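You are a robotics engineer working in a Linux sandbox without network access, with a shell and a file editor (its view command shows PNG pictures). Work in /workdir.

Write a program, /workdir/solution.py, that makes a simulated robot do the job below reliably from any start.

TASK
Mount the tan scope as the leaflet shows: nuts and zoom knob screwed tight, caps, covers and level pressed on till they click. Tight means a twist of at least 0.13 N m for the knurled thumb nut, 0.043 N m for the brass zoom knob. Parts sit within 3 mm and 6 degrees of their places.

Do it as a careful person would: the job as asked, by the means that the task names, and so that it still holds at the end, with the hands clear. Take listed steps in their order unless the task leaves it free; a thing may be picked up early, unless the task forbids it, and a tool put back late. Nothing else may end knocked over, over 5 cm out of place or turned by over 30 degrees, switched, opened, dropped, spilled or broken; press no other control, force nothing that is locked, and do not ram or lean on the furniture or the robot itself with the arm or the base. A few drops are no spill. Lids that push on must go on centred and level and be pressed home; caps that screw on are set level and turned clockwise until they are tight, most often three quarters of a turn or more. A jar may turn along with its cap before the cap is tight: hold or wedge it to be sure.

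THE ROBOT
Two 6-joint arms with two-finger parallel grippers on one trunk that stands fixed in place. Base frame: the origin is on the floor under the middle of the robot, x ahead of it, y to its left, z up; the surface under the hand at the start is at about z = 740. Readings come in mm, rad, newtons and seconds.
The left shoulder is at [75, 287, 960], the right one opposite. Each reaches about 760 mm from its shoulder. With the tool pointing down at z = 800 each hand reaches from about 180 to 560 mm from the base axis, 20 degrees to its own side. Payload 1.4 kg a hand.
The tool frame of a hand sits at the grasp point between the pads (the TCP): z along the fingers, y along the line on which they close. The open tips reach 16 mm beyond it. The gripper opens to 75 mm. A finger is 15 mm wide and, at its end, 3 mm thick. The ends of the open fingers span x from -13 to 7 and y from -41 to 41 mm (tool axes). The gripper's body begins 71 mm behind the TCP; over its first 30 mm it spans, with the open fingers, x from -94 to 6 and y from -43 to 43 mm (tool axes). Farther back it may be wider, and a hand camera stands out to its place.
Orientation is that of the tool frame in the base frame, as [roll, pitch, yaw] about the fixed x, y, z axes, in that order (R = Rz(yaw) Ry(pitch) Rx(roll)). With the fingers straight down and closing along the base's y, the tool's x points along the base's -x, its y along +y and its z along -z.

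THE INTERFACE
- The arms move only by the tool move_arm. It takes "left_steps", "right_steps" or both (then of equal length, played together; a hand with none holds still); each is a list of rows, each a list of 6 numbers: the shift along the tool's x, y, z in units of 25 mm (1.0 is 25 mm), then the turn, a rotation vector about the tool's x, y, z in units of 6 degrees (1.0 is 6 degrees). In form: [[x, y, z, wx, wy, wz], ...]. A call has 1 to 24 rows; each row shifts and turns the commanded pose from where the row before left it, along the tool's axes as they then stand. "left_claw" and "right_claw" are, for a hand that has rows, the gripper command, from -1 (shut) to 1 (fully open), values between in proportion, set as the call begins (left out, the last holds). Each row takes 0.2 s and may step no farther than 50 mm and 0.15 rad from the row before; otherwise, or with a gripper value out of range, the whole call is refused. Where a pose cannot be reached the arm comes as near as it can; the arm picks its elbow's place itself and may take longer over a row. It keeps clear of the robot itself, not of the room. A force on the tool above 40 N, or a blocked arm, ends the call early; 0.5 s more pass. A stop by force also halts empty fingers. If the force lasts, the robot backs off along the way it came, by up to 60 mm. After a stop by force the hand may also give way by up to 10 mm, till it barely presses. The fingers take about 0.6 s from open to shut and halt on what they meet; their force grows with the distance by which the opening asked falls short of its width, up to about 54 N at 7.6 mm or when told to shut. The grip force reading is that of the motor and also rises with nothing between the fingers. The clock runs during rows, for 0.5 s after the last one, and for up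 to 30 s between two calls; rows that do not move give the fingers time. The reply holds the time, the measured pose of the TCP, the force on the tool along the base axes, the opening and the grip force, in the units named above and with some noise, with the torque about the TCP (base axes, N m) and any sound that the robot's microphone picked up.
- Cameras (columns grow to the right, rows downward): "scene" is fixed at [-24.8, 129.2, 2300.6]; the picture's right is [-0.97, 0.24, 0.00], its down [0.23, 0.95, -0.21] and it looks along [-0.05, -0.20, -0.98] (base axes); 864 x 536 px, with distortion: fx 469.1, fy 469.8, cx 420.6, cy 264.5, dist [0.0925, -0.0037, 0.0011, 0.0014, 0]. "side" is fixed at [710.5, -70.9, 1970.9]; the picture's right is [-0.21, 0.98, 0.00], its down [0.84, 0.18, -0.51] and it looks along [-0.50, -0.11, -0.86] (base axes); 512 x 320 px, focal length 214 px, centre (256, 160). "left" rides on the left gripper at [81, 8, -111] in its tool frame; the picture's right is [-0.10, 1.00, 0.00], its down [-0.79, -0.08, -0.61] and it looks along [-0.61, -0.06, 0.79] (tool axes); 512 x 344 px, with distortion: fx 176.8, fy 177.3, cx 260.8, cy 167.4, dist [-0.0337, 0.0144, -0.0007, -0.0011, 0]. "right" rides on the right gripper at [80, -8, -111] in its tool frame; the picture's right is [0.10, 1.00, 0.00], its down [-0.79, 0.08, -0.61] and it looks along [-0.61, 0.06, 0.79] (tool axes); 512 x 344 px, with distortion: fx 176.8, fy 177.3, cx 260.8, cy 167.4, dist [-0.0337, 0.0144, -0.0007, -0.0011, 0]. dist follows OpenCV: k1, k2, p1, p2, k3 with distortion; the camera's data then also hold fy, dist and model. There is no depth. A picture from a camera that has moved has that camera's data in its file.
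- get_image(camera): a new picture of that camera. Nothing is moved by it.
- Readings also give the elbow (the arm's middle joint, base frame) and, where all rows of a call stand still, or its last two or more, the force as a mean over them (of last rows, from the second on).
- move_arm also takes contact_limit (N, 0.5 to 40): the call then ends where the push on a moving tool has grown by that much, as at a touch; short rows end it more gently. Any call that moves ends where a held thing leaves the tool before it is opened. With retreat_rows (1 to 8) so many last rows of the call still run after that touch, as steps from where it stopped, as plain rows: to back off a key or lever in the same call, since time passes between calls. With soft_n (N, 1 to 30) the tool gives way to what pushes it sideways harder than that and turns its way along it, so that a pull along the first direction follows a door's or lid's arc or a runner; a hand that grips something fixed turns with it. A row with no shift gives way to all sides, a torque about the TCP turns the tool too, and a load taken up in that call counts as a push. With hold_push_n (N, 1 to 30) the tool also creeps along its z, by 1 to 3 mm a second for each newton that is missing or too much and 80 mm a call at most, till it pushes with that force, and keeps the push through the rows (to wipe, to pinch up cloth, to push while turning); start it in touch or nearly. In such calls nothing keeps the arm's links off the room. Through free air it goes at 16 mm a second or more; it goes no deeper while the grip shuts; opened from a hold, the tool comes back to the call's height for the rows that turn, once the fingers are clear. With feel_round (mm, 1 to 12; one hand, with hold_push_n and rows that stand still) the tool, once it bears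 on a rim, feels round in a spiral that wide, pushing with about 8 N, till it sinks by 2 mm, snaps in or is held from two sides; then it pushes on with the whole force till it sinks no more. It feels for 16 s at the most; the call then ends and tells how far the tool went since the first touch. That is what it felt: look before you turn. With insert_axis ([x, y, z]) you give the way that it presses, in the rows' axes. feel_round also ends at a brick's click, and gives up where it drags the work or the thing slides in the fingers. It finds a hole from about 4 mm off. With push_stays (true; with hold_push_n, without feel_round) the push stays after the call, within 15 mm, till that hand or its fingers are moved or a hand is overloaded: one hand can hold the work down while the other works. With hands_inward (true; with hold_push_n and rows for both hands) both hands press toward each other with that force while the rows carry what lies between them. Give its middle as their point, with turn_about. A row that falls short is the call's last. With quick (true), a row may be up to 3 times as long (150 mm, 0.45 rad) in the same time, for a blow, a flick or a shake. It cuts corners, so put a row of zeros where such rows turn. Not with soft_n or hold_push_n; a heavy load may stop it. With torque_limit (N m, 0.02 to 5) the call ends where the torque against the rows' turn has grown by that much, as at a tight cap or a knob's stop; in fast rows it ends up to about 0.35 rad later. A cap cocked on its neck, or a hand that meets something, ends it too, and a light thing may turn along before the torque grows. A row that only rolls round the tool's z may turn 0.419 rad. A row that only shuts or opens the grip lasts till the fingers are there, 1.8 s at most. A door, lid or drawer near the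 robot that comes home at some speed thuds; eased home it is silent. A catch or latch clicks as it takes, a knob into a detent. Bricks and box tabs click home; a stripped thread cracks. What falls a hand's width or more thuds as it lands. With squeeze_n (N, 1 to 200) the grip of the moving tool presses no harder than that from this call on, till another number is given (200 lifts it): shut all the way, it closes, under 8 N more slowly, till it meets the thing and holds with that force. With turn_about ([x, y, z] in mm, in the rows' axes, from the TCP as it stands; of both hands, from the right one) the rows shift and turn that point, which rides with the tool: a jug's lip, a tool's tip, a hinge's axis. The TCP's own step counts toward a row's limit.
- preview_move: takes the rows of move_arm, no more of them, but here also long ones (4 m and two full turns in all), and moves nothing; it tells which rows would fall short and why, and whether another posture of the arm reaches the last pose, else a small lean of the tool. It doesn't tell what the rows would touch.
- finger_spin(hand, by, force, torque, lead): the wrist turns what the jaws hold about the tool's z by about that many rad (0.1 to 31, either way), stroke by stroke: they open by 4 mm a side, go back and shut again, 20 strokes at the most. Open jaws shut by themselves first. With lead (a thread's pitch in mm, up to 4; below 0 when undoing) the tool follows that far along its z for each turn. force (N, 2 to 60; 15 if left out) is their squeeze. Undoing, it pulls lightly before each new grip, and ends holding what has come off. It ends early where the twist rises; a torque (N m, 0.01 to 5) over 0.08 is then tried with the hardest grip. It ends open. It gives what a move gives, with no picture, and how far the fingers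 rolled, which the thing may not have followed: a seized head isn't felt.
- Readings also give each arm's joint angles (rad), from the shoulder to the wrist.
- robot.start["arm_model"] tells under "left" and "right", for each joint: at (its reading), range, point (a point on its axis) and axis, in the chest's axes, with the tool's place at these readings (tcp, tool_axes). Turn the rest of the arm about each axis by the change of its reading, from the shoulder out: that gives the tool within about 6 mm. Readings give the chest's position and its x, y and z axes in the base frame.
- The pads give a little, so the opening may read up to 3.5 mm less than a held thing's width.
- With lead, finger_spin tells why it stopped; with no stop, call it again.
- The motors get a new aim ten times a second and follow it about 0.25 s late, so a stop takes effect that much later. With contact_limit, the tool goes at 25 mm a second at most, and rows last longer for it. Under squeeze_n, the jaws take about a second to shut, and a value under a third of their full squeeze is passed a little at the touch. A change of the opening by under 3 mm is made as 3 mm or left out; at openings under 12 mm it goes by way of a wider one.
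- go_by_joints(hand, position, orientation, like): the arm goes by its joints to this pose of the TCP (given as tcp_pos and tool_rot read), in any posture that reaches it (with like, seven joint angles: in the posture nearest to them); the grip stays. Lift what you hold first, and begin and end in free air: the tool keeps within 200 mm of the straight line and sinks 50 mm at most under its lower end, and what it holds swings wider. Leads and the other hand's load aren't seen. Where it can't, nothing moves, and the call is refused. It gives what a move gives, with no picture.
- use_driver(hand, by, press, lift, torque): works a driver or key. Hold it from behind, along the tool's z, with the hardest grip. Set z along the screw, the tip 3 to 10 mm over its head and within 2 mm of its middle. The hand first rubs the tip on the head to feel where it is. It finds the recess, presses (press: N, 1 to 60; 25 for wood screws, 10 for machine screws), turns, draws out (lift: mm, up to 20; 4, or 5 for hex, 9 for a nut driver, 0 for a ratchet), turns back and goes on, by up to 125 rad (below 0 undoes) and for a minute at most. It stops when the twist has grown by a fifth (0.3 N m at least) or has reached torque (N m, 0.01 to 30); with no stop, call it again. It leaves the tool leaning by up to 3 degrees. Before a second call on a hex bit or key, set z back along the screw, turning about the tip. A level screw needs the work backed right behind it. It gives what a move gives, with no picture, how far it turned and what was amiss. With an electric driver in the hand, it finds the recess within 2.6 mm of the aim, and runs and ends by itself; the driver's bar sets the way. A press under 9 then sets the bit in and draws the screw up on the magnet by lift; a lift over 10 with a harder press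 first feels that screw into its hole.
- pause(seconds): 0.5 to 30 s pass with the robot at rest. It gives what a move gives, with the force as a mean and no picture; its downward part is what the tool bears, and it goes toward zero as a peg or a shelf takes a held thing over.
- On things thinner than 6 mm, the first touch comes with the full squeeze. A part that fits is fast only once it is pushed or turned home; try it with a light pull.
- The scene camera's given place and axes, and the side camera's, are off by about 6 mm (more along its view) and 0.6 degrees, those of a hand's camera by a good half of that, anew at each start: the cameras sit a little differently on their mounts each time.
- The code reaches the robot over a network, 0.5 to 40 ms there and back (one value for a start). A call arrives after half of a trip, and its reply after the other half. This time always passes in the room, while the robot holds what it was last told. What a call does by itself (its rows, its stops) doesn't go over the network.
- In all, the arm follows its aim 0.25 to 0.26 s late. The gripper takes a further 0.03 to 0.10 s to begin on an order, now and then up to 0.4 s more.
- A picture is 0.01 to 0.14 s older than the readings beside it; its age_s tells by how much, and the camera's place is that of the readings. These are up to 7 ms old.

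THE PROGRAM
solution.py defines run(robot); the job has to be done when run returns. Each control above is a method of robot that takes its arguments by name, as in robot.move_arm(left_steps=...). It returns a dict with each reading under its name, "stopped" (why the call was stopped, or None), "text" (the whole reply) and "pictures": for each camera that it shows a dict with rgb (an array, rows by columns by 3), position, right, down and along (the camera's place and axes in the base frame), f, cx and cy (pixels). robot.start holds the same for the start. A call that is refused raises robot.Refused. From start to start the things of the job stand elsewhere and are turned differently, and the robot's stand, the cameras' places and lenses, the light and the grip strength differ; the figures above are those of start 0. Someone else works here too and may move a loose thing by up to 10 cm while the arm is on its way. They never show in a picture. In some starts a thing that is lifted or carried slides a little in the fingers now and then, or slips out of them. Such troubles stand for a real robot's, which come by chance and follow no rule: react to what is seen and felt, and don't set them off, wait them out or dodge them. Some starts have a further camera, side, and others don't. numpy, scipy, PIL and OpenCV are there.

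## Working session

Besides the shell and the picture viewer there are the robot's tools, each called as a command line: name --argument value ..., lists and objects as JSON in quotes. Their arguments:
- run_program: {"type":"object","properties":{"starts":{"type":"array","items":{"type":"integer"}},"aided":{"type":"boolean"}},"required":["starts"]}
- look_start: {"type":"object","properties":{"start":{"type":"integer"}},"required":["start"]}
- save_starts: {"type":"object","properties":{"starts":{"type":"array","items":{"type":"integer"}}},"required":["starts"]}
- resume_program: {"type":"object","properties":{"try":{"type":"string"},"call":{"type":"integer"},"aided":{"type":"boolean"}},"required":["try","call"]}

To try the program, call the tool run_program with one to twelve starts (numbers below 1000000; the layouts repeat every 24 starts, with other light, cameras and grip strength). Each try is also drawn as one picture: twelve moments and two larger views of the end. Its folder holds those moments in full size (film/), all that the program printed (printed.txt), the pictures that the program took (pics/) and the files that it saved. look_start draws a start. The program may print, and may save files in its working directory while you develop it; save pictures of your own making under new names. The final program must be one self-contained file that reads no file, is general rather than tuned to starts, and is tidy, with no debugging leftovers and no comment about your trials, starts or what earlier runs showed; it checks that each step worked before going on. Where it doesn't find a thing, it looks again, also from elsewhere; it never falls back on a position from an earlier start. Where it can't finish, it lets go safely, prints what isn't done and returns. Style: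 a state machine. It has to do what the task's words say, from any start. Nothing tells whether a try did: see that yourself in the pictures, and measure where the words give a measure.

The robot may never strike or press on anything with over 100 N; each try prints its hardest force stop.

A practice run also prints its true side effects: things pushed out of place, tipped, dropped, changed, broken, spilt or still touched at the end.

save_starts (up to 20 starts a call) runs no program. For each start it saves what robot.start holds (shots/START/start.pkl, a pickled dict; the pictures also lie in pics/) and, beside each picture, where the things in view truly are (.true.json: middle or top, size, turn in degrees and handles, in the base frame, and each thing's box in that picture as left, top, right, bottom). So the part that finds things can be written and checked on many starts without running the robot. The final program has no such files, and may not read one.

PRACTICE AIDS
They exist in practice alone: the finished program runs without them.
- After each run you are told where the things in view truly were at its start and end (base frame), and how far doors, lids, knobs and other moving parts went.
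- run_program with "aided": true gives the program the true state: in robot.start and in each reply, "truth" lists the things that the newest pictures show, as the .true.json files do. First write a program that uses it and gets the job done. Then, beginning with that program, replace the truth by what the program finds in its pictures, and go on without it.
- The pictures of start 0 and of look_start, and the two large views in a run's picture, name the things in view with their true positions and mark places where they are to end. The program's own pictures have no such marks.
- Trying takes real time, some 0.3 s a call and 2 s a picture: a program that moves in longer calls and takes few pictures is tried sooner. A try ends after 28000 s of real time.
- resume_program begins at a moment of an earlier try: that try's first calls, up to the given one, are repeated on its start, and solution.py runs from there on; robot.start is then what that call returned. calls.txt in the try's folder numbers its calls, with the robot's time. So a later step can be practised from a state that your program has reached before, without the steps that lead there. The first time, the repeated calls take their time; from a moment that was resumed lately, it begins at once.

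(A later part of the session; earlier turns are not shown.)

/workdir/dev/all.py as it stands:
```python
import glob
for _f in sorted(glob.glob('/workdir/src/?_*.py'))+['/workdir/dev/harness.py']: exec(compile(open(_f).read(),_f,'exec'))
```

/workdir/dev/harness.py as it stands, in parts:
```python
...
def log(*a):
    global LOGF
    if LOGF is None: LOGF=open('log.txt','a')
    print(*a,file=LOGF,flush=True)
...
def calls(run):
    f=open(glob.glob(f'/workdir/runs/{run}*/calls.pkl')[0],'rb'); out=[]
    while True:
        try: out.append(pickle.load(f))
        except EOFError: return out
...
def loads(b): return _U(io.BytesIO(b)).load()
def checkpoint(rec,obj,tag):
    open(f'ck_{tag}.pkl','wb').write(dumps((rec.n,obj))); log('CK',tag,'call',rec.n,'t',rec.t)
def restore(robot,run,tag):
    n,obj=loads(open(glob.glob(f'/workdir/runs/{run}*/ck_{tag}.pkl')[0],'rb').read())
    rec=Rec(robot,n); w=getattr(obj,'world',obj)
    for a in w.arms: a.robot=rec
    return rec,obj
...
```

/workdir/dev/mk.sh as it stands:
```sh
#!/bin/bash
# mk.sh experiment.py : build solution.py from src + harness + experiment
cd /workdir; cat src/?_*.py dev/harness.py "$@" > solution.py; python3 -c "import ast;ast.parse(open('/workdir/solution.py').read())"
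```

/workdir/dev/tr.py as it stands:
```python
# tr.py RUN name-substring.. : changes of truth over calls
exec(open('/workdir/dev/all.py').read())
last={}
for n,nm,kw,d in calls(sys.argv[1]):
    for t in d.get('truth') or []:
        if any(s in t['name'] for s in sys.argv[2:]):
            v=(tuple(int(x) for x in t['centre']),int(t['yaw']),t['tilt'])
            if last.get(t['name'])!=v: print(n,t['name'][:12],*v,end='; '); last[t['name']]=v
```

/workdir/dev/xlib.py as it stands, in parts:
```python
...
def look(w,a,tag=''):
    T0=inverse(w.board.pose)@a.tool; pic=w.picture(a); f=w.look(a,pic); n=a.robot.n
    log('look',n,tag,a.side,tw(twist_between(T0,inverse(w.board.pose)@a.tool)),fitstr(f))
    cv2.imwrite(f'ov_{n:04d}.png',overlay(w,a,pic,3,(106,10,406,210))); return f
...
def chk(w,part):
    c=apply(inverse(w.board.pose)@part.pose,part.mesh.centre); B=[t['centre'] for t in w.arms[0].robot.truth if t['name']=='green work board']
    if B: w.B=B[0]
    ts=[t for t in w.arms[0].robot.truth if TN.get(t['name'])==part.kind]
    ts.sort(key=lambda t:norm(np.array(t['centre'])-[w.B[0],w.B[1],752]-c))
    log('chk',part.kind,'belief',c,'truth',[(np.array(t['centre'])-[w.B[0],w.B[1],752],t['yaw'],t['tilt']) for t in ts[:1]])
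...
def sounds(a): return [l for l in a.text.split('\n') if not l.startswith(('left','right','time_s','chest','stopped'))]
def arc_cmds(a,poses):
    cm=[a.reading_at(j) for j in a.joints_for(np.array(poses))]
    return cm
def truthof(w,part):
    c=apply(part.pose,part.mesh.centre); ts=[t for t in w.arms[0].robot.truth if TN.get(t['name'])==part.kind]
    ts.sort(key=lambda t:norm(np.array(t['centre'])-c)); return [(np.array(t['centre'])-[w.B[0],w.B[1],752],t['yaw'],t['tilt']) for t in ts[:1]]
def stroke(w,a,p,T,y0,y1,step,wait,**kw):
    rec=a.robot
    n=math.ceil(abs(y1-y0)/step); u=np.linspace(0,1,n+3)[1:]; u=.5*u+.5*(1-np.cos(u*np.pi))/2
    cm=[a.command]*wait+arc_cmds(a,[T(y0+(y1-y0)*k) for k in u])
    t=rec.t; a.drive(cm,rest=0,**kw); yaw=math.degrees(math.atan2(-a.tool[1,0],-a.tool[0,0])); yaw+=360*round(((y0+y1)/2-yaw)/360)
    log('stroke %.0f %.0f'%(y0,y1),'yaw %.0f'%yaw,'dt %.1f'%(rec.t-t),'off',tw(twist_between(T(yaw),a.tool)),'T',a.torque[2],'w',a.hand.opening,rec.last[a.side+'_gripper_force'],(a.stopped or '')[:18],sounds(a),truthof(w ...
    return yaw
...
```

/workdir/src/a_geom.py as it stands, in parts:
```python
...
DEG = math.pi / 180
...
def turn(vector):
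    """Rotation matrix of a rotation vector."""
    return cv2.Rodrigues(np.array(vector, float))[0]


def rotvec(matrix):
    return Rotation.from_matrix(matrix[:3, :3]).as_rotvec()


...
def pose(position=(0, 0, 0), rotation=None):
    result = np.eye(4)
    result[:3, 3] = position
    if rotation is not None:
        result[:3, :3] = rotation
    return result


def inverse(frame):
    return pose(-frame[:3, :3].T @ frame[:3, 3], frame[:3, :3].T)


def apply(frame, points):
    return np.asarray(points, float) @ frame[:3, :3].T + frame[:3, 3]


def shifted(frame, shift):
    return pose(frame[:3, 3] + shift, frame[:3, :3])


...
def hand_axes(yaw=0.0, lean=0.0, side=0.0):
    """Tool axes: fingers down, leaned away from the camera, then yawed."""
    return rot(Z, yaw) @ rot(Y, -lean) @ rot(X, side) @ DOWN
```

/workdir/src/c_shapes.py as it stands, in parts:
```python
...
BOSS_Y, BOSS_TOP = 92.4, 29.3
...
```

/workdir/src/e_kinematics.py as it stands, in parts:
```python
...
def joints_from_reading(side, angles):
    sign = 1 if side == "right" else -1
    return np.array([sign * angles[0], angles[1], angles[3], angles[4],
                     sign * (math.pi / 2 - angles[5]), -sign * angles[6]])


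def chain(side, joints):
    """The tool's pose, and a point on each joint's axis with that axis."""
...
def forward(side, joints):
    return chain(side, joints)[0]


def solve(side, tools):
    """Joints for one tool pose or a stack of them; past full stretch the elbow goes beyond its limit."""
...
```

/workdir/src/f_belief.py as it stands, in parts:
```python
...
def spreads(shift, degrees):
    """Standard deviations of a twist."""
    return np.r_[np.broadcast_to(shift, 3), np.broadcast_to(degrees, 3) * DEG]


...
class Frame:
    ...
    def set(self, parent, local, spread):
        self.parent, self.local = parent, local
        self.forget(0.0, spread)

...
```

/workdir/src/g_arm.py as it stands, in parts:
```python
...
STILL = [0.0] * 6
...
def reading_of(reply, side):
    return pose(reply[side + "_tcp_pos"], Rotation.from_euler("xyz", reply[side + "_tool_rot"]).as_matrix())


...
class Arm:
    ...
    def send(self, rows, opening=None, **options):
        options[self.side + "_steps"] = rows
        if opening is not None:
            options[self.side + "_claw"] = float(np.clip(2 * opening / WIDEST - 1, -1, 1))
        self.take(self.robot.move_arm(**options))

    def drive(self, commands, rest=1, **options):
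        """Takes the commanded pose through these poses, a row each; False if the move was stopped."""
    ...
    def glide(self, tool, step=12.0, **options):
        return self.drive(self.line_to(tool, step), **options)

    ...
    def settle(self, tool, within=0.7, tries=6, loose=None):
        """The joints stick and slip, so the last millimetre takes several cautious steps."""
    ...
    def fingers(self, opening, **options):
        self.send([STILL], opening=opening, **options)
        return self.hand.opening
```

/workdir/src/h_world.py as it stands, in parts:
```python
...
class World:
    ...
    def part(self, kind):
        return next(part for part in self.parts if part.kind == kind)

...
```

View /tmp/m.png

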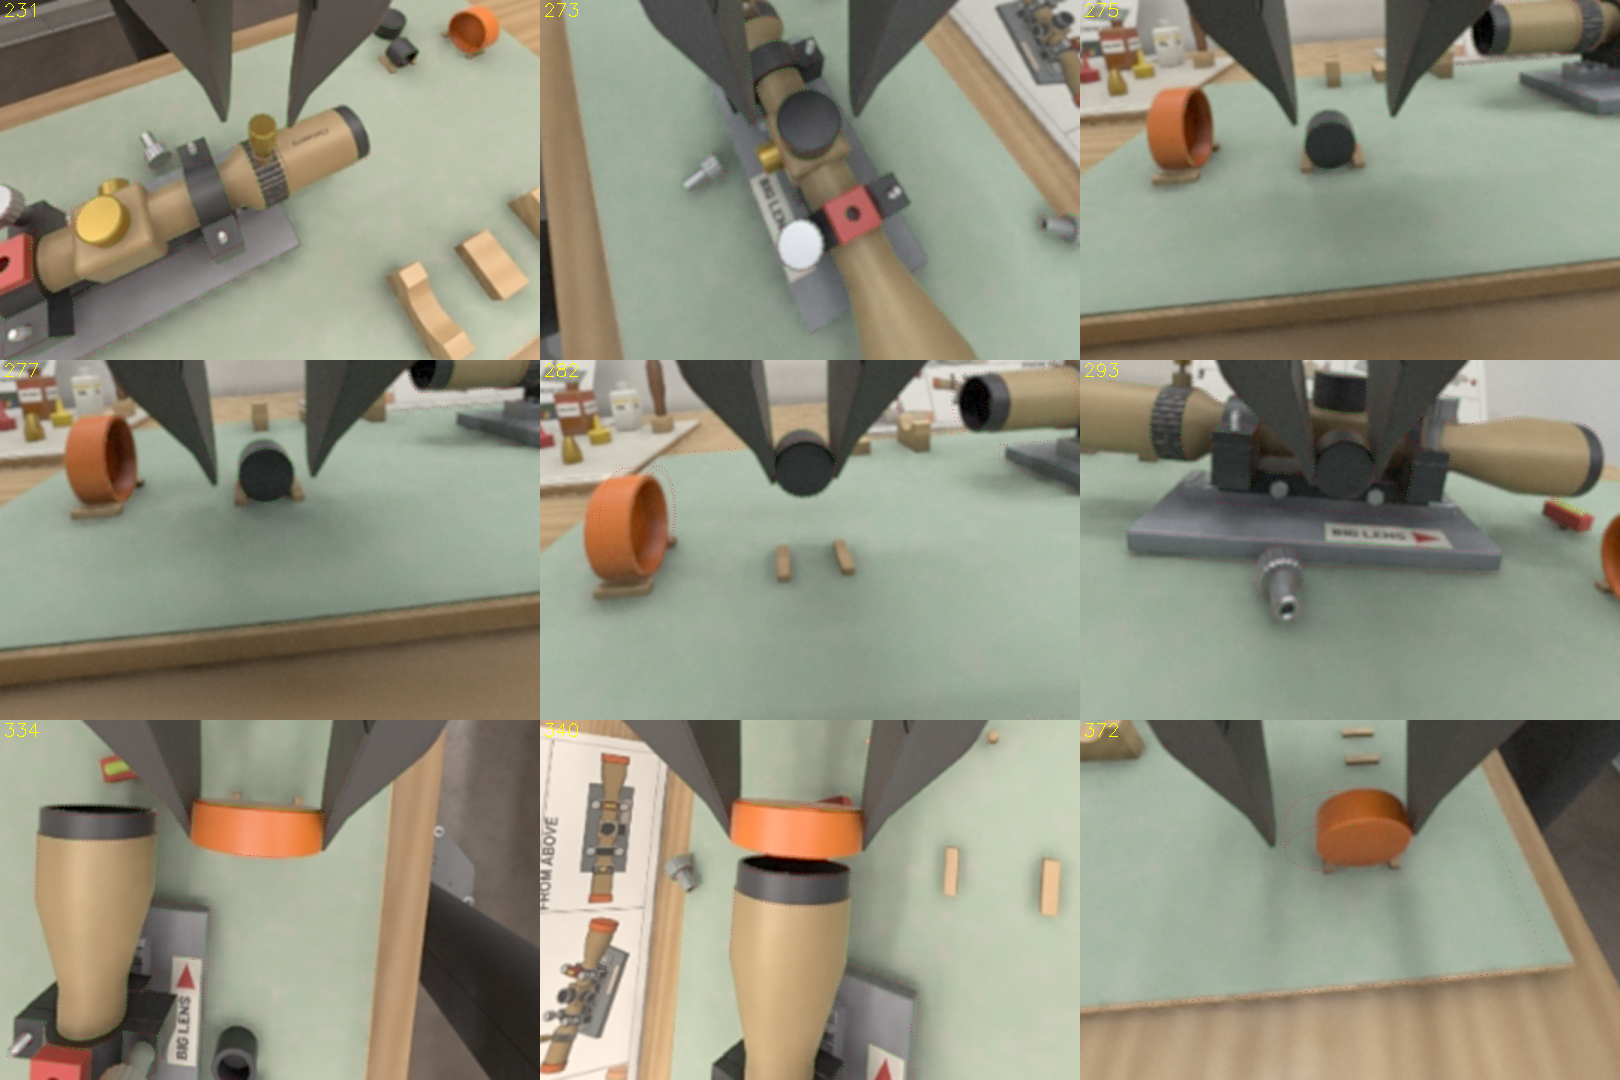

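```bash
cd /workdir
cat > dev/t8.py <<'E'
exec(open('/workdir/dev/all.py').read())
def jointlog(run,ck=None):
    C=calls(run); out=[]
    if ck: w=loads(open(glob.glob(f'/workdir/runs/{ck[0]}*/ck_{ck[1]}.pkl')[0],'rb').read())[1]; cmd={a.side:a.command for a in w.arms}; q0={a.side:a.links.joints for a in w.arms}
    else: cmd={s:reading_of(C[0][3],s) for s in('left','right')}; q0={s:joints_from_reading(s,C[0][3][s+'_joint angles']) for s in cmd}
    qc0=dict(q0)
    for n,nm,kw,d in C:
        if nm!='move_arm': continue
        for s in cmd:
            if s+'_steps' not in kw: continue
            for r in kw[s+'_steps']: r=np.array(r); cmd[s]=cmd[s]@pose(r[:3]*25,turn(r[3:]*6*DEG))
            rd=reading_of(d,s); q=joints_from_reading(s,d[s+'_joint angles'])
            if d.get('stopped'): cmd[s]=rd
            res=inverse(forward(s,q))@rd
            qc=solve(s,cmd[s]@inverse(res)); qm=solve(s,rd)
            tool,pts,ax=chain(s,q); F=np.array(d[s+'_contact_force']); T=np.array(d[s+'_torque'])
            tau=(np.cross(ax,(tool[:3,3]-pts)/1000)@F)+ax@T
            out.append(dict(n=n,s=s,q=q,qm=qm,qc=qc,dq=q-q0[s],dc=qc-qc0[s],tau=tau,F=F,rows=len(kw[s+'_steps']),res=res,stop=d.get('stopped'))); q0[s]=q; qc0[s]=qc
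    return out
if __name__=='__main__':
    L=jointlog(sys.argv[1],sys.argv[2:4] if sys.argv[2]!='-' else None)
    f=lambda v,m='%5.2f':' '.join(m%x for x in v)
    for r in L:
        if int(sys.argv[4])<=r['n']<=int(sys.argv[5]): print(r['n'],r['s'][0],'dc',f(np.clip(r['dc']/DEG,-9.9,9.9)),'| err',f((r['qc']-r['q'])/DEG),'| tau',f(r['tau']))
E
python3 dev/t8.py 019 016 s13 246 268; python3 dev/t8.py 019 016 s13 294 319
```

```text
246 l dc  0.61  1.91 -2.41  0.75  0.45 -0.18 | err  0.32  0.06  0.04 -0.12  0.08 -0.30 | tau -0.63  0.90  1.06  0.82 -0.02 -0.21
247 l dc  0.06  0.23 -0.34 -0.40  0.26 -0.15 | err  0.38 -0.91  1.82 -1.33 -0.06 -0.46 | tau -0.81  1.10  1.89  1.87 -0.00 -0.36
248 l dc  0.09 -0.01  0.15 -0.29 -0.09 -0.12 | err  0.36 -0.07 -0.03 -0.12 -0.15 -0.58 | tau -0.25 -0.11 -0.59 -0.72 -0.12  0.15
249 l dc -0.02 -0.17  0.17 -0.20  0.04 -0.05 | err  0.33 -0.24  0.14 -0.32 -0.11 -0.63 | tau  0.32 -0.05 -0.38 -0.50  0.13  0.11
251 l dc -0.13  0.27 -0.63  0.65  0.08 -0.22 | err  0.31 -0.25  0.48 -0.48 -0.04 -0.50 | tau  0.30 -0.64 -0.50 -0.24 -0.05  0.08
252 l dc -0.15 -0.14  0.57 -0.20  0.12  0.10 | err  0.28 -0.10 -0.03 -0.05  0.08 -0.40 | tau  0.03 -0.45 -1.21 -1.34 -0.08  0.23
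254 l dc -0.07  0.22 -0.59  0.50  0.25  0.25 | err  0.27  0.23 -0.68  0.45 -0.08 -0.26 | tau  0.01 -0.02 -0.62 -0.83 -0.01  0.12
255 l dc -0.13  0.38 -0.81  0.60  0.06  0.09 | err  0.26  0.61 -1.49  1.06 -0.02 -0.06 | tau  0.12  0.15 -0.33 -0.55  0.03  0.08
256 l dc -0.01 -0.25  0.94 -0.78  0.03 -0.09 | err  0.25  0.48 -0.95  0.57  0.01 -0.15 | tau -0.04 -0.04 -0.47 -0.61 -0.03  0.09
257 l dc  0.03  0.17  0.34 -0.43 -0.03 -0.02 | err  0.28 -0.56  1.28 -0.95 -0.14 -0.17 | tau -1.17  1.29  2.06  1.97 -0.16 -0.35
258 l dc -0.06 -0.25  1.01 -0.81  0.03  0.08 | err  0.33 -0.52  1.08 -0.90 -0.11 -0.21 | tau  0.46 -0.73 -0.79 -0.57 -0.00  0.11
259 l dc  0.01  0.00  0.61 -0.61 -0.02 -0.03 | err  0.35 -0.69  1.57 -1.16 -0.13 -0.23 | tau -0.48  1.44  1.81  1.49  0.11 -0.23
260 l dc -0.05 -0.35  1.21 -0.93  0.00  0.05 | err  0.29 -0.75  1.98 -1.52 -0.12 -0.18 | tau -0.50  0.47  1.51  1.72 -0.00 -0.31
261 l dc  0.10  0.16  0.29 -0.34  0.00  0.01 | err  0.28 -0.48  1.36 -1.18 -0.12 -0.16 | tau  0.48 -0.72 -1.38 -1.35 -0.05  0.27
262 l dc -0.02  0.02  0.47 -0.55  0.00  0.02 | err  0.26 -0.46  1.14 -0.98 -0.12 -0.15 | tau  0.12 -0.73 -0.35  0.02 -0.08  0.00
263 l dc  0.00 -0.03  0.75 -0.66  0.00 -0.00 | err  0.27 -0.43  1.21 -1.07 -0.12 -0.15 | tau  0.28 -0.16  0.06  0.18  0.10 -0.08
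264 l dc -0.09  0.05  0.36 -0.47 -0.00 -0.03 | err  0.29 -0.44  1.28 -1.14 -0.12 -0.17 | tau  0.73 -1.33 -1.47 -1.04  0.04  0.23
265 l dc  0.09  0.10  0.48 -0.42 -0.02  0.07 | err  0.26 -0.28  1.24 -1.16  0.08 -0.10 | tau  0.90 -3.31 -2.61 -1.21 -0.14  0.15
266 l dc -0.02 -0.02  0.42 -0.58  0.05 -0.10 | err  0.24 -0.07  1.27 -1.34  0.19 -0.20 | tau  0.97 -3.99 -2.92 -1.17 -0.23  0.24
267 l dc -0.03 -0.02  0.68 -0.56 -0.00  0.08 | err  0.21 -0.32  2.12 -2.13  0.42 -0.12 | tau  0.83 -2.97 -0.54  1.25 -0.13 -0.21
268 l dc  0.11  0.10  0.38 -0.55 -0.05 -0.04 | err  0.21  0.18  1.53 -1.87  0.25 -0.05 | tau  1.61 -4.71 -2.49 -0.12 -0.04  0.02
294 l dc  0.15 -0.08  0.32 -0.11 -0.07  0.07 | err  0.46 -0.31  0.86 -0.83 -0.38 -0.09 | tau -0.17 -0.40 -0.72 -0.42 -0.08  0.04
295 l dc  0.02 -0.02 -0.13  0.03 -0.07  0.06 | err  0.30 -0.22  0.56 -0.80 -0.05 -0.03 | tau -0.05  0.03 -0.47 -0.37 -0.04  0.07
296 l dc -0.10  0.12 -0.14  0.01  0.12  0.02 | err  0.20 -0.22  0.42 -0.79  0.06 -0.01 | tau  0.02  0.22  0.12  0.02 -0.02 -0.01
297 l dc -0.14 -0.07 -0.15  0.10  0.24  0.16 | err  0.23 -0.18  0.38 -0.58  0.30  0.15 | tau  0.10 -0.09 -0.36 -0.22  0.02  0.03
298 l dc  0.30  0.28 -0.42 -0.01 -0.23 -0.38 | err  0.35 -0.18  0.76 -0.82  0.07 -0.24 | tau  0.15  0.22  0.87  0.59  0.06 -0.06
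299 l dc  0.33  0.35 -0.63  0.33 -0.05 -0.11 | err  0.33 -0.06  0.42 -0.49  0.02 -0.11 | tau -0.13  0.00  1.10  0.85  0.04 -0.17
300 l dc  0.16  0.11 -0.20 -0.27 -0.23 -0.28 | err  0.32 -0.24  0.73 -0.93 -0.09 -0.33 | tau  0.31  0.39  1.39  0.89  0.18 -0.11
301 l dc  0.29  0.30 -0.47  0.17 -0.11 -0.42 | err  0.38 -0.12  0.60 -1.17  0.26 -0.41 | tau -0.35  0.33  1.22  0.79 -0.06 -0.08
302 l dc  0.29  0.38 -0.60  0.24 -0.11 -0.09 | err  0.50 -0.07  0.35 -1.16  0.49 -0.45 | tau -0.39  0.96  1.90  1.11 -0.12 -0.07
303 l dc  0.20  0.17 -0.33 -0.01  0.01 -0.27 | err  0.52 -0.19  0.71 -1.97  1.07 -0.48 | tau -0.87  0.17  1.17  0.83 -0.24 -0.08
304 l dc  0.32  0.20 -0.46  0.16 -0.25 -0.28 | err  0.61 -0.17  0.54 -2.10  1.33 -0.48 | tau -1.11 -0.05  0.95  0.71 -0.30 -0.02
305 l dc  0.22  0.39 -0.64  0.28 -0.22 -0.18 | err  0.66 -0.11  0.59 -2.62  1.80 -0.42 | tau -1.91  0.31  1.71  1.20 -0.54 -0.00
306 l dc  0.25  0.21 -0.41 -0.10 -0.06 -0.31 | err  0.68 -0.08  0.52 -3.00  2.26 -0.45 | tau -2.05 -0.83  0.94  1.00 -0.51 -0.05
307 l dc  0.24  0.33 -0.55  0.21 -0.10 -0.17 | err  0.75  0.02  0.25 -3.02  2.74 -0.45 | tau -2.49 -0.19  1.19  0.95 -0.69  0.07
308 l dc  0.27  0.26 -0.41  0.13 -0.07 -0.26 | err  0.80  0.11  0.12 -3.29  3.19 -0.48 | tau -3.07 -0.15  1.52  1.16 -0.94  0.10
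309 l dc  0.31  0.30 -0.56  0.25 -0.08 -0.19 | err  0.82  0.00  0.20 -3.72  3.67 -0.49 | tau -3.32 -0.20  1.52  1.20 -0.96  0.10
310 l dc  0.27  0.23 -0.53  0.11 -0.26 -0.29 | err  0.86  0.12  0.06 -4.01  4.05 -0.55 | tau -3.28  0.02  2.11  1.58 -0.96  0.04
311 l dc  0.19  0.26 -0.44  0.10 -0.02 -0.09 | err  0.88  0.10  0.19 -4.60  4.55 -0.46 | tau -4.12 -0.44  2.06  1.73 -1.19  0.04
312 l dc  0.28  0.35 -0.43  0.11 -0.25 -0.39 | err  1.04  0.22  0.05 -4.89  4.64 -0.63 | tau -3.99 -0.00  2.29  1.76 -1.16  0.04
313 l dc  0.23  0.09 -0.49  0.21 -0.07 -0.32 | err  0.98  0.02  0.25 -5.37  5.37 -0.55 | tau -4.04 -0.52  2.09  1.78 -1.19 -0.00
314 l dc  0.25  0.30 -0.55  0.24 -0.11 -0.01 | err  1.00  0.14  0.04 -5.53  5.89 -0.50 | tau -4.85 -0.18  2.55  2.07 -1.44  0.02
315 l dc  0.20  0.22 -0.41  0.03 -0.14 -0.29 | err  1.15  0.02  0.32 -6.30  6.04 -0.67 | tau -4.52  0.24  2.93  2.23 -1.36 -0.01
316 l dc  0.29  0.26 -0.68  0.24 -0.17 -0.26 | err  1.21  0.11  0.04 -6.35  6.38 -0.70 | tau -4.75 -0.36  2.46  2.08 -1.43  0.02
317 l dc  0.21  0.21 -0.51  0.31 -0.09 -0.21 | err  1.25  0.04  0.22 -6.96  6.81 -0.74 | tau -5.26  0.02  2.63  2.10 -1.62  0.10
318 l dc  0.30  0.42 -0.60  0.18 -0.28 -0.30 | err  1.32  0.17 -0.10 -7.07  7.11 -0.75 | tau -5.52 -0.31  2.51  2.14 -1.69  0.05
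319 l dc  0.18  0.25 -0.51  0.08 -0.12 -0.18 | err  1.33  0.01  0.19 -7.79  7.62 -0.82 | tau -5.92 -0.63  2.59  2.34 -1.80  0.08
```

```bash
cd /workdir && python3 dev/t8.py 019 016 s13 204 230; python3 dev/t8.py 019 016 s13 335 352; python3 - <<'E'
exec(open('/workdir/dev/t8.py').read().split("if __name__")[0])
L=jointlog('019',('016','s13'))
for n in (220,256,300,345): print([r['q'] for r in L if r['n']==n])
E
```

```text
204 r dc  0.35  1.50  3.38 -4.73 -0.61 -0.64 | err -0.19 -0.59  1.15 -0.51  0.08 -0.61 | tau  0.02  0.09  0.37  0.29 -0.01 -0.02
206 r dc -0.21  1.18  0.64 -2.10 -0.46  0.08 | err  0.06 -0.61  1.10 -0.61 -0.39 -0.76 | tau -0.02 -0.19  0.67  0.65 -0.04 -0.14
207 r dc  0.14 -0.03  0.01  0.05 -0.20 -0.08 | err  0.15 -0.53  0.60  0.01 -0.48 -0.84 | tau -0.43 -0.03 -0.46 -0.35 -0.18  0.10
208 r dc  0.27 -0.01 -0.21  0.20 -0.15 -0.17 | err -0.10 -0.54  0.68  0.10 -0.10 -0.66 | tau -0.11  0.09 -0.07 -0.09 -0.06  0.04
209 r dc -0.11  0.06 -0.04  0.04  0.00  0.11 | err -0.09 -0.48  0.64  0.09 -0.10 -0.67 | tau -0.09  0.10 -0.09 -0.12 -0.01  0.01
210 r dc  0.00  0.00  0.00  0.00  0.00  0.00 | err -0.09 -0.48  0.64  0.09 -0.10 -0.67 | tau  0.18  0.07 -0.18 -0.20  0.07  0.02
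211 r dc  0.07 -3.95 -2.74  6.71 -0.01 -0.02 | err  0.04 -0.53  0.30  0.38 -0.11 -0.69 | tau -0.12  0.41  0.10 -0.14 -0.02  0.01
213 r dc  9.90  9.90 -9.90  9.90 -0.13  9.90 | err  0.06  1.24 -2.29  1.33 -0.24 -0.51 | tau -0.11  1.17  1.38  0.81  0.08 -0.12
215 r dc -0.42  1.77 -1.80  0.50  0.86 -0.45 | err -0.13  1.00 -1.74  0.91  0.11 -0.73 | tau -0.46 -0.36  0.10  0.33 -0.19 -0.09
216 r dc -0.04 -0.13  0.37 -0.31  0.22 -0.17 | err -0.11  0.98 -1.71  0.89 -0.07 -0.73 | tau  0.31 -0.49 -0.76 -0.56  0.06  0.12
217 r dc -0.09  0.02  0.11 -0.08  0.05 -0.03 | err -0.09  1.00 -1.88  0.92 -0.02 -0.75 | tau  0.52 -0.76 -1.56 -1.28  0.06  0.23
219 r dc  0.01  0.06 -0.08  0.06  0.03 -0.07 | err -0.07  0.95 -1.74  0.86  0.01 -0.83 | tau  0.34  0.35  0.73  0.60  0.13 -0.07
220 r dc  0.06 -0.04  0.52 -0.59 -0.00 -0.06 | err -0.13  0.91 -1.61  0.79  0.01 -0.77 | tau  0.66  0.15  0.18  0.13  0.24 -0.01
221 r dc -0.08 -0.09  0.65 -0.67  0.03  0.07 | err -0.09  0.65 -1.20  0.52  0.04 -0.70 | tau -0.29  0.59  0.95  0.73 -0.07 -0.13
222 r dc  0.02  0.11  0.43 -0.42 -0.03 -0.02 | err -0.07  0.75 -1.46  0.78  0.01 -0.72 | tau  0.01 -0.44 -0.53 -0.30 -0.05  0.05
223 r dc  0.04  0.17  0.23 -0.46 -0.00 -0.04 | err -0.03  0.92 -1.51  0.67  0.01 -0.76 | tau  0.01  0.03 -0.20 -0.22 -0.02  0.04
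224 r dc  0.00  0.00  0.55 -0.54  0.06  0.11 | err -0.03  0.81 -1.30  0.58  0.07 -0.64 | tau  0.58 -1.27 -1.83 -1.26  0.04  0.26
225 r dc -0.05  0.11  0.65 -0.61 -0.00  0.05 | err -0.08  0.92 -1.06  0.26  0.18 -0.60 | tau  0.52 -3.39 -3.01 -1.26 -0.10  0.20
226 r dc  0.01 -0.01  0.49 -0.53  0.03 -0.01 | err -0.07  1.08 -0.97  0.14  0.21 -0.61 | tau  0.86 -4.36 -3.44 -1.12 -0.08  0.21
228 r dc  0.10 -1.11  0.90 -0.18 -0.27  0.46 | err -0.09  0.60 -0.87  0.47  0.11 -0.43 | tau -0.13  0.24  0.95  0.87  0.03 -0.20
229 r dc -0.03  0.12 -0.16  0.19 -0.03  0.09 | err -0.18  0.72 -1.03  0.66  0.19 -0.34 | tau -0.08 -0.47 -0.34 -0.08 -0.07  0.02
230 r dc  0.09 -0.45 -5.95  6.45  0.11 -0.02 | err -0.03  0.67 -1.36  0.63  0.18 -0.48 | tau -0.23  0.19  0.66  0.63 -0.05 -0.11
335 r dc -3.06  0.79  2.64 -9.90  6.23  3.27 | err -0.02 -0.40  0.36 -0.38  0.05 -0.81 | tau -0.26  0.06 -0.32 -0.17 -0.15 -0.04
337 r dc  1.85 -1.06  1.43 -1.91 -0.32 -2.51 | err  0.11 -0.48  0.47 -0.57 -0.21 -0.92 | tau  0.55  0.22  0.79  0.36  0.14  0.07
338 r dc  0.18 -0.10  0.17 -0.28 -0.11 -0.26 | err  0.18 -0.58  0.64 -0.73 -0.32 -1.01 | tau  0.42  0.10  0.56  0.25  0.18  0.02
339 r dc  0.04 -0.15  0.11 -0.04 -0.10 -0.05 | err  0.22 -0.73  0.75 -0.77 -0.42 -1.06 | tau -0.34  0.07 -0.11 -0.08 -0.16  0.01
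341 r dc  0.47 -0.11  0.25 -0.49 -0.12 -0.53 | err  0.18 -0.55  0.60 -0.80 -0.43 -1.07 | tau -0.38  0.28  0.07 -0.02 -0.23  0.00
342 r dc  0.46 -0.14  0.37 -0.62 -0.14 -0.58 | err  0.23 -0.69  0.79 -0.90 -0.45 -1.14 | tau -0.52  0.08 -0.58 -0.34 -0.29  0.01
343 r dc  0.35 -0.13  0.40 -0.49 -0.17 -0.49 | err  0.17 -0.81  0.79 -0.71 -0.50 -0.95 | tau -0.53  0.27 -0.54 -0.32 -0.38 -0.01
344 r dc  0.44 -0.12  0.29 -0.70  0.02 -0.56 | err  0.33 -0.70  0.96 -1.01 -0.02 -1.21 | tau -1.64 -0.25 -0.62 -0.23 -0.33 -0.04
345 r dc  0.35 -0.07  0.17 -0.44 -0.25 -0.49 | err  0.51 -0.71  0.96 -0.76  0.25 -1.30 | tau -2.66 -0.45 -0.92 -0.34 -0.50 -0.02
346 r dc  0.55 -0.13  0.35 -0.62 -0.11 -0.59 | err  0.71 -0.61  0.97 -0.87  0.53 -1.60 | tau -3.05 -1.25 -0.75 -0.10 -0.09  0.04
347 r dc  0.41 -0.24  0.47 -0.83 -0.12 -0.74 | err  0.72 -0.56  0.98 -0.90  0.70 -1.54 | tau -3.75 -0.65 -0.64 -0.14 -0.54  0.04
348 r dc  0.35 -0.15  0.22 -0.29 -0.25 -0.46 | err  0.73 -0.72  1.09 -0.56  0.97 -1.48 | tau -3.09 -0.72 -0.64 -0.18 -0.42  0.04
349 r dc  0.48 -0.01  0.24 -0.45 -0.17 -0.56 | err  0.87 -0.61  0.81 -0.20  1.09 -1.24 | tau -3.54 -0.23 -0.37 -0.13 -0.74  0.04
350 r dc  0.45 -0.14  0.23 -0.63 -0.05 -0.41 | err  0.92 -0.58  0.98 -0.66  1.27 -1.36 | tau -3.67 -0.73 -0.27 -0.03 -0.46  0.11
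351 r dc  0.48 -0.17  0.39 -0.65 -0.15 -0.73 | err  1.00 -0.64  0.97 -0.63  1.17 -1.41 | tau -3.51 -0.84 -0.82 -0.26 -0.49 -0.02
352 r dc  0.36  0.00  0.17 -0.42 -0.10 -0.44 | err  0.90 -0.35  0.80 -0.65  1.47 -1.22 | tau -3.57 -0.54 -0.71 -0.27 -0.64  0.01
[array([0.78, 0.82, 1.04, 1.25, 0.02, 1.83])]
[array([-0.65,  1.09,  0.66,  1.36, -0.21,  1.84])]
[array([-0.94,  0.67,  1.68,  0.28,  0.41,  0.87])]
[array([-0.3 ,  0.54,  2.23,  0.07,  0.76, -1.19])]
```

```bash
cd /workdir && cat > dev/x9.py <<'E'
def run(robot):
    rec,w=restore(robot,'019','knonob3')
    p=w.part('knob'); a=w.arms[1]; sc=w.part('scope')
    p.set(sc,pose((0,BOSS_Y,44)),spreads((.5,.5,.5),.3)); look(w,a,'x'); chk(w,p)
    T=lambda yaw:pose(apply(p.pose,(0,0,10+9)),hand_axes(yaw))@pose((1,0,0))
    def pull():
        z=a.tool[2,3]; c=a.command; f=a.force[2]; a.drive([shifted(c,Z*2.5),shifted(c,Z*5)],rest=0); log('pull dz %.1f'%(a.tool[2,3]-z),a.force[2]-f,truthof(w,p)); a.drive([shifted(c,Z*2.5),c],rest=0); log('  back',a.tool[2,3]-z,truthof(w,p))
    a.glide(shifted(T(140),Z*14),8); a.settle(shifted(T(140),Z*14),1,3); a.glide(T(140),6); a.settle(T(140),1,3)
    a.send([STILL]*5,opening=0,squeeze_n=30); pull()
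    y=stroke(w,a,p,T,140,100,15,0,quick=True); pull()
    y=stroke(w,a,p,T,y,-45,15,0,quick=True); pull()
    n=0
    for i in range(22):
        y=stroke(w,a,p,T,y,140,22,2,opening=22,quick=True)
        y=stroke(w,a,p,T,y,-45,22,4,opening=0,squeeze_n=12,torque_limit=0.04,quick=True)
        if i%3==2: p.local[2,3]-=.9
        n+=bool(a.stopped)
        if a.stopped and y>125 and n>1: break
    a.fingers(22); look(w,a,'x'); chk(w,p); checkpoint(rec,w,'knob')
    for lim,step in ((.05,2),(.07,2),(.09,2),(.11,2),(.13,2),(.16,2),(.2,2),(.25,2),(.3,2),(1,6),(1,6)):
        a.glide(T(60),8); a.settle(T(60),1,2); a.send([STILL]*4,opening=0,squeeze_n=200); y0=a.links.reading; t0=a.torque[2]
        a.drive(arc_cmds(a,[T(60-step*k) for k in range(1,21)]),rest=0,torque_limit=lim)
        log('lim',lim,step,'got %.1f'%(rotvec(inverse(y0)@a.links.reading)[2]/DEG),'T',t0,a.torque[2],a.hand.opening,(a.stopped or '')[:18],sounds(a),truthof(w,p))
        a.fingers(22)
E
dev/mk.sh dev/xlib.py dev/x9.py
```

```text
(no output)
```

resume_program --try "runs/019_start1" --call 231 --aided true

```text
start 1: the program ran to its end; ended at 589 s after 105 calls; force stops 0; side effects: none; picture: runs/020_start1/film.png
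truly, at the start (base frame, mm): tan scope middle [540.0, 135.0, 789.0], turned -90.0 degrees; plain ring strap middle [553.0, -84.0, 762.0], turned -178.0 degrees; ring strap with red seat middle [491.0, -254.0, 765.0], turned 4.0 degrees; knurled thumb nut middle [357.0, -60.0, 762.0], turned 103.0 degrees; knurled thumb nut middle [287.0, -225.0, 762.0], turned -31.0 degrees; knurled thumb nut middle [335.0, -427.0, 762.0], turned 100.0 degrees; knurled thumb nut middle [574.0, -206.0, 762.0], turned 53.0 degrees; red spirit level middle [443.0, -267.0, 761.0], turned -73.0 degrees; brass zoom knob middle [410.0, -450.0, 776.0], turned -90.0 degrees; large turret cap middle [317.0, 219.0, 762.0], turned 180.0 degrees; small turret cap middle [360.0, 201.0, 766.0], turned -90.0 degrees; big lens cover middle [356.0, -244.0, 781.0], turned 0.0 degrees; small lens cover middle [371.0, 284.0, 775.0], turned 0.0 degrees; scope mount jig middle [430.0, -80.0, 789.0], turned -90.0 degrees; green work board middle [430.0, -80.0, 761.0], turned -90.0 degrees
truly, at the end (base frame, mm): tan scope middle [433.0, -52.0, 815.0], turned -104.0 degrees; plain ring strap middle [443.0, -11.0, 821.0], turned -104.0 degrees; ring strap with red seat middle [418.0, -112.0, 824.0], turned 76.0 degrees; knurled thumb nut middle [357.0, -60.0, 762.0], turned 103.0 degrees; knurled thumb nut middle [390.0, -106.0, 832.0], turned 156.0 degrees; knurled thumb nut middle [335.0, -427.0, 762.0], turned 100.0 degrees; knurled thumb nut middle [574.0, -206.0, 762.0], turned 53.0 degrees; red spirit level middle [443.0, -267.0, 761.0], turned -73.0 degrees; brass zoom knob middle [455.0, 37.0, 852.0], turned -39.0 degrees; large turret cap middle [317.0, 219.0, 762.0], turned 180.0 degrees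; small turret cap middle [360.0, 201.0, 766.0], turned -89.0 degrees; big lens cover middle [356.0, -244.0, 781.0], turned 0.0 degrees; small lens cover middle [371.0, 284.0, 775.0], turned 0.0 degrees; scope mount jig middle [430.0, -63.0, 789.0], turned -104.0 degrees; green work board middle [430.0, -80.0, 761.0], turned -90.0 degrees; scope leaflet middle [730.0, -107.0, 873.0], turned -90.0 degrees
```

```bash
cd /workdir && cat runs/020*/log.txt | grep -v '^look\| 140 yaw' | sed 's/array//;s/np.float64//g;s/  */ /g' | cut -c1-190 
```

```text
chk knob belief [ 0.37 89.84 103.87] truth [(([ -1., 90., 104.]), -11.0, 1)]
pull dz 4.1 0.30000000000000004 [(([ -1., 90., 107.]), -12.0, 1)]
 back 0.20232291604452257 [(([ -1., 89., 104.]), -12.0, 1)]
stroke 140 100 yaw 101 dt 1.7 off [-0.9 1.0 -1.5|-0.0 -0.4 0.0] T 0.03 w 13.9 27.9 [] [(([ -1., 90., 104.]), -51.0, 1)]
pull dz 1.5 -6.4 [(([ 0., 90., 104.]), -51.0, 0)]
 back 0.43815966405418294 [(([ -1., 90., 104.]), -51.0, 1)]
stroke 101 -45 yaw -44 dt 2.9 off [-0.7 0.2 -1.3|-0.2 0.0 -0.0] T 0.06 w 13.9 28.0 [] [(([ 0., 90., 103.]), 162.0, 0)]
pull dz 1.3 -11.0 [(([ 0., 90., 104.]), 162.0, 0)]
 back 0.04601188994467975 [(([ 0., 90., 103.]), 162.0, 0)]
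stroke 140 -45 yaw -44 dt 5.7 off [1.6 1.6 -5.0|0.2 -0.5 0.0] T 0.09 w 14.2 12.6 [] [(([ 3., 91., 103.]), -28.0, 0)]
stroke 140 -45 yaw -44 dt 5.4 off [1.3 0.5 -4.2|-0.0 -0.4 0.0] T 0.05 w 13.9 11.5 [] [(([ 3., 91., 103.]), 151.0, 1)]
stroke 141 -45 yaw -44 dt 5.7 off [1.3 1.0 -4.3|0.1 -0.6 0.0] T 0.04 w 14.2 11.6 [] [(([ 3., 91., 102.]), -30.0, 1)]
stroke 140 -45 yaw -45 dt 5.7 off [1.7 0.4 -5.6|0.0 -0.3 0.0] T 0.05 w 13.9 15.4 [] [(([ 3., 91., 102.]), 151.0, 1)]
stroke 140 -45 yaw -44 dt 4.6 off [1.6 1.0 -5.0|-0.1 -0.6 0.0] T 0.07 w 13.9 11.9 [] [(([ 3., 91., 102.]), -28.0, 1)]
stroke 140 -45 yaw -44 dt 5.1 off [0.5 1.0 -6.0|-0.0 -0.4 0.0] T 0.06 w 13.9 15.3 [] [(([ 3., 91., 101.]), 150.0, 1)]
stroke 140 -45 yaw -44 dt 4.9 off [1.5 1.3 -4.8|-0.1 -0.7 0.0] T 0.05 w 13.9 15.6 [] [(([ 3., 91., 101.]), -30.0, 0)]
stroke 140 -45 yaw -44 dt 5.8 off [1.9 0.4 -4.7|0.1 -0.6 0.0] T 0.02 w 13.9 11.2 [] [(([ 3., 91., 101.]), 149.0, 1)]
stroke 140 -45 yaw -44 dt 5.8 off [1.7 0.5 -5.1|0.2 -0.6 0.0] T 0.08 w 13.9 15.7 [] [(([ 3., 91., 100.]), -32.0, 1)]
stroke 140 -45 yaw -44 dt 5.8 off [4.5 1.2 -4.4|-0.2 -1.2 0.0] T 0.04 w 13.9 11.5 [] [(([ 5., 92., 100.]), 152.0, 0)]
stroke 140 -45 yaw -36 dt 6.8 off [4.5 2.2 -5.8|0.2 -1.3 0.0] T -0.08 w 13.9 14.6 stopped in row 15 [] [(([ 5., 92., 100.]), -21.0, 1)]
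stroke 140 -45 yaw 139 dt 2.7 off [4.4 2.9 -4.1|0.4 -0.8 0.0] T -0.03 w 13.9 15.3 stopped in row 5 ( [] [(([ 5., 92., 100.]), -23.0, 1)]
chk knob belief [ 0.86 89.9 99.95] truth [(([ 5., 92., 100.]), -23.0, 1)]
CK knob call 269 t 476.9
lim 0.05 2 got 1.9 T 0.0 -0.09 13.6 stopped in row 3 ( [] [(([ 5., 92., 100.]), -24.0, 1)]
lim 0.07 2 got 12.0 T -0.05 -0.05 13.3 stopped in row 8 ( [] [(([ 6., 93., 100.]), -28.0, 0)]
lim 0.09 2 got 17.4 T 0.06 -0.04 13.3 stopped in row 11 [] [(([ 11., 99., 100.]), -32.0, 1)]
lim 0.11 2 got 1.1 T 0.03 -0.02 13.6 stopped in row 3 ( [] [(([ 10., 99., 100.]), -32.0, 0)]
lim 0.13 2 got 4.3 T 0.07 0.02 13.6 stopped in row 4 ( [] [(([ 11., 101., 100.]), -32.0, 1)]
lim 0.16 2 got 38.8 T 0.0 0.04 0.0 [] [(([ 24., 110., 100.]), -39.0, 1)]
lim 0.2 2 got 41.0 T -0.03 0.04 0.0 [] [(([ 25., 117., 100.]), -39.0, 0)]
lim 0.25 2 got 41.2 T -0.02 0.06 0.0 [] [(([ 25., 117., 100.]), -39.0, 0)]
lim 0.3 2 got 41.2 T 0.01 0.03 0.0 [] [(([ 25., 117., 100.]), -39.0, 0)]
lim 1 6 got 121.4 T 0.01 0.04 0.0 [] [(([ 25., 117., 100.]), -39.0, 0)]
lim 1 6 got 121.4 T -0.02 0.02 0.0 [] [(([ 25., 117., 100.]), -39.0, 0)]
```

```bash
cd /workdir
cat runs/020*/log.txt | grep ' 140 yaw' | sed 's/array//;s/np.float64//g;s/  */ /g' | cut -c1-150 | head -4; python3 dev/tr.py 020 mount; python3 - <<'E'
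exec(open('/workdir/dev/t8.py').read().split("if __name__")[0])
L=jointlog('020',('019','knonob3')); C={n:d for n,nm,kw,d in calls('020')}
f=lambda v,m='%5.2f':' '.join(m%x for x in v)
for r in L[5:22]: print(r['n'],r['rows'],'q',f(r['q']),'| err',f((r['qc']-r['q'])/DEG),r['F'],[l for l in C[r['n']]['text'].split('\n') if not l.startswith(('left','right','time','chest'))])
E
```

```text
stroke -44 140 yaw 140 dt 3.8 off [-0.9 -2.6 -6.2|-0.6 0.4 -0.0] T -0.03 w 21.8 0.1 [] [(([ 0., 90., 103.]), 162.0, 0)]
stroke -44 140 yaw 140 dt 3.7 off [0.5 -1.0 -4.7|-0.4 0.1 -0.0] T -0.02 w 22.0 0.5 [] [(([ 3., 91., 103.]), -20.0, 0)]
stroke -44 140 yaw 141 dt 3.3 off [0.3 -1.5 -4.5|-0.1 -0.2 0.0] T -0.03 w 22.0 0.1 [] [(([ 3., 91., 103.]), 153.0, 1)]
stroke -44 140 yaw 140 dt 3.6 off [0.1 -2.1 -5.2|-0.3 0.0 -0.0] T -0.04 w 22.3 0.1 [] [(([ 3., 91., 102.]), -24.0, 1)]
231 scope mount  (430, -80, 789) -90 0; 245 scope mount  (431, -79, 789) -91 0; 263 scope mount  (432, -78, 789) -92 0; 280 scope mount  (432, -77, 789) -92 0; 286 scope mount  (429, -72, 789) -97 0; 304 scope mount  (430, -63, 789) -104 0; 238 5 q  0.77  1.04  0.68  1.39  0.02  0.99 | err -0.21  1.36 -2.00  1.39  0.38 -0.87 [-5.3 -3.2  3.4] []
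239 2 q  0.78  1.06  0.65  1.41  0.02  0.99 | err -0.26  0.88 -1.91  1.46  0.25 -0.71 [-2.3 -2.9 -3. ] []
240 2 q  0.78  1.05  0.67  1.40  0.02  0.99 | err -0.20  1.22 -1.64  1.17  0.39 -0.65 [4.1 4.7 6.5] []
241 12 q  0.61  0.95  0.85  1.32  0.02 -1.37 | err -0.01  0.51 -0.37  0.33  0.02 -0.81 [5.9 3.2 6.3] []
242 2 q  0.61  0.95  0.85  1.33  0.02 -1.37 | err  0.01  0.31 -0.82  0.83  0.10 -0.95 [-7.7 -5.7 -4.7] []
243 2 q  0.61  0.95  0.87  1.31  0.02 -1.38 | err -0.02  0.73 -0.75  0.64  0.11 -0.81 [4.2 2.5 6.3] []
244 13 q  0.79  0.88  1.01  1.25  0.02  1.67 | err -0.01  0.28 -1.06  0.59  0.14 -0.42 [-0.9 -0.7 -1.1] []
245 15 q  0.61  0.94  0.89  1.28  0.02 -1.38 | err -0.01  0.39 -0.87  1.56  0.09 -0.44 [ 6.4  5.8 -0.4] []
246 13 q  0.79  0.88  1.00  1.25  0.02  1.67 | err -0.06  0.17 -0.49  0.48  0.30 -0.54 [3.2 2.6 0.8] []
247 15 q  0.61  0.95  0.88  1.29  0.02 -1.38 | err  0.05  0.34 -0.57  1.10  0.26 -0.67 [-1.2 -2.2  0.5] []
248 13 q  0.79  0.87  1.02  1.23  0.02  1.67 | err -0.02  0.95 -1.86  1.53  0.25 -0.68 [4.9 4.6 0.9] []
249 15 q  0.61  0.94  0.89  1.28  0.02 -1.38 | err -0.01  0.60 -1.06  1.56  0.22 -0.49 [4.9 3.3 3.1] []
250 13 q  0.79  0.88  1.01  1.24  0.02  1.67 | err  0.02  0.59 -1.37  1.04  0.17 -0.55 [-2.7 -3.  -1.6] []
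251 15 q  0.61  0.95  0.88  1.29  0.02 -1.38 | err  0.11  0.15 -0.56  1.19  0.10 -0.50 [-0.8 -1.2  0.2] []
252 13 q  0.79  0.87  1.02  1.23  0.02  1.67 | err -0.08  0.89 -1.98  1.77  0.25 -0.45 [2.5 2.7 0.4] []
253 15 q  0.61  0.94  0.89  1.28  0.02 -1.38 | err -0.05  0.41 -0.85  1.47  0.46 -0.46 [6.  3.7 1.2] []
254 13 q  0.79  0.87  1.02  1.23  0.02  1.67 | err  0.01  0.77 -1.75  1.49  0.27 -0.43 [4.6 3.8 0.1] []
```

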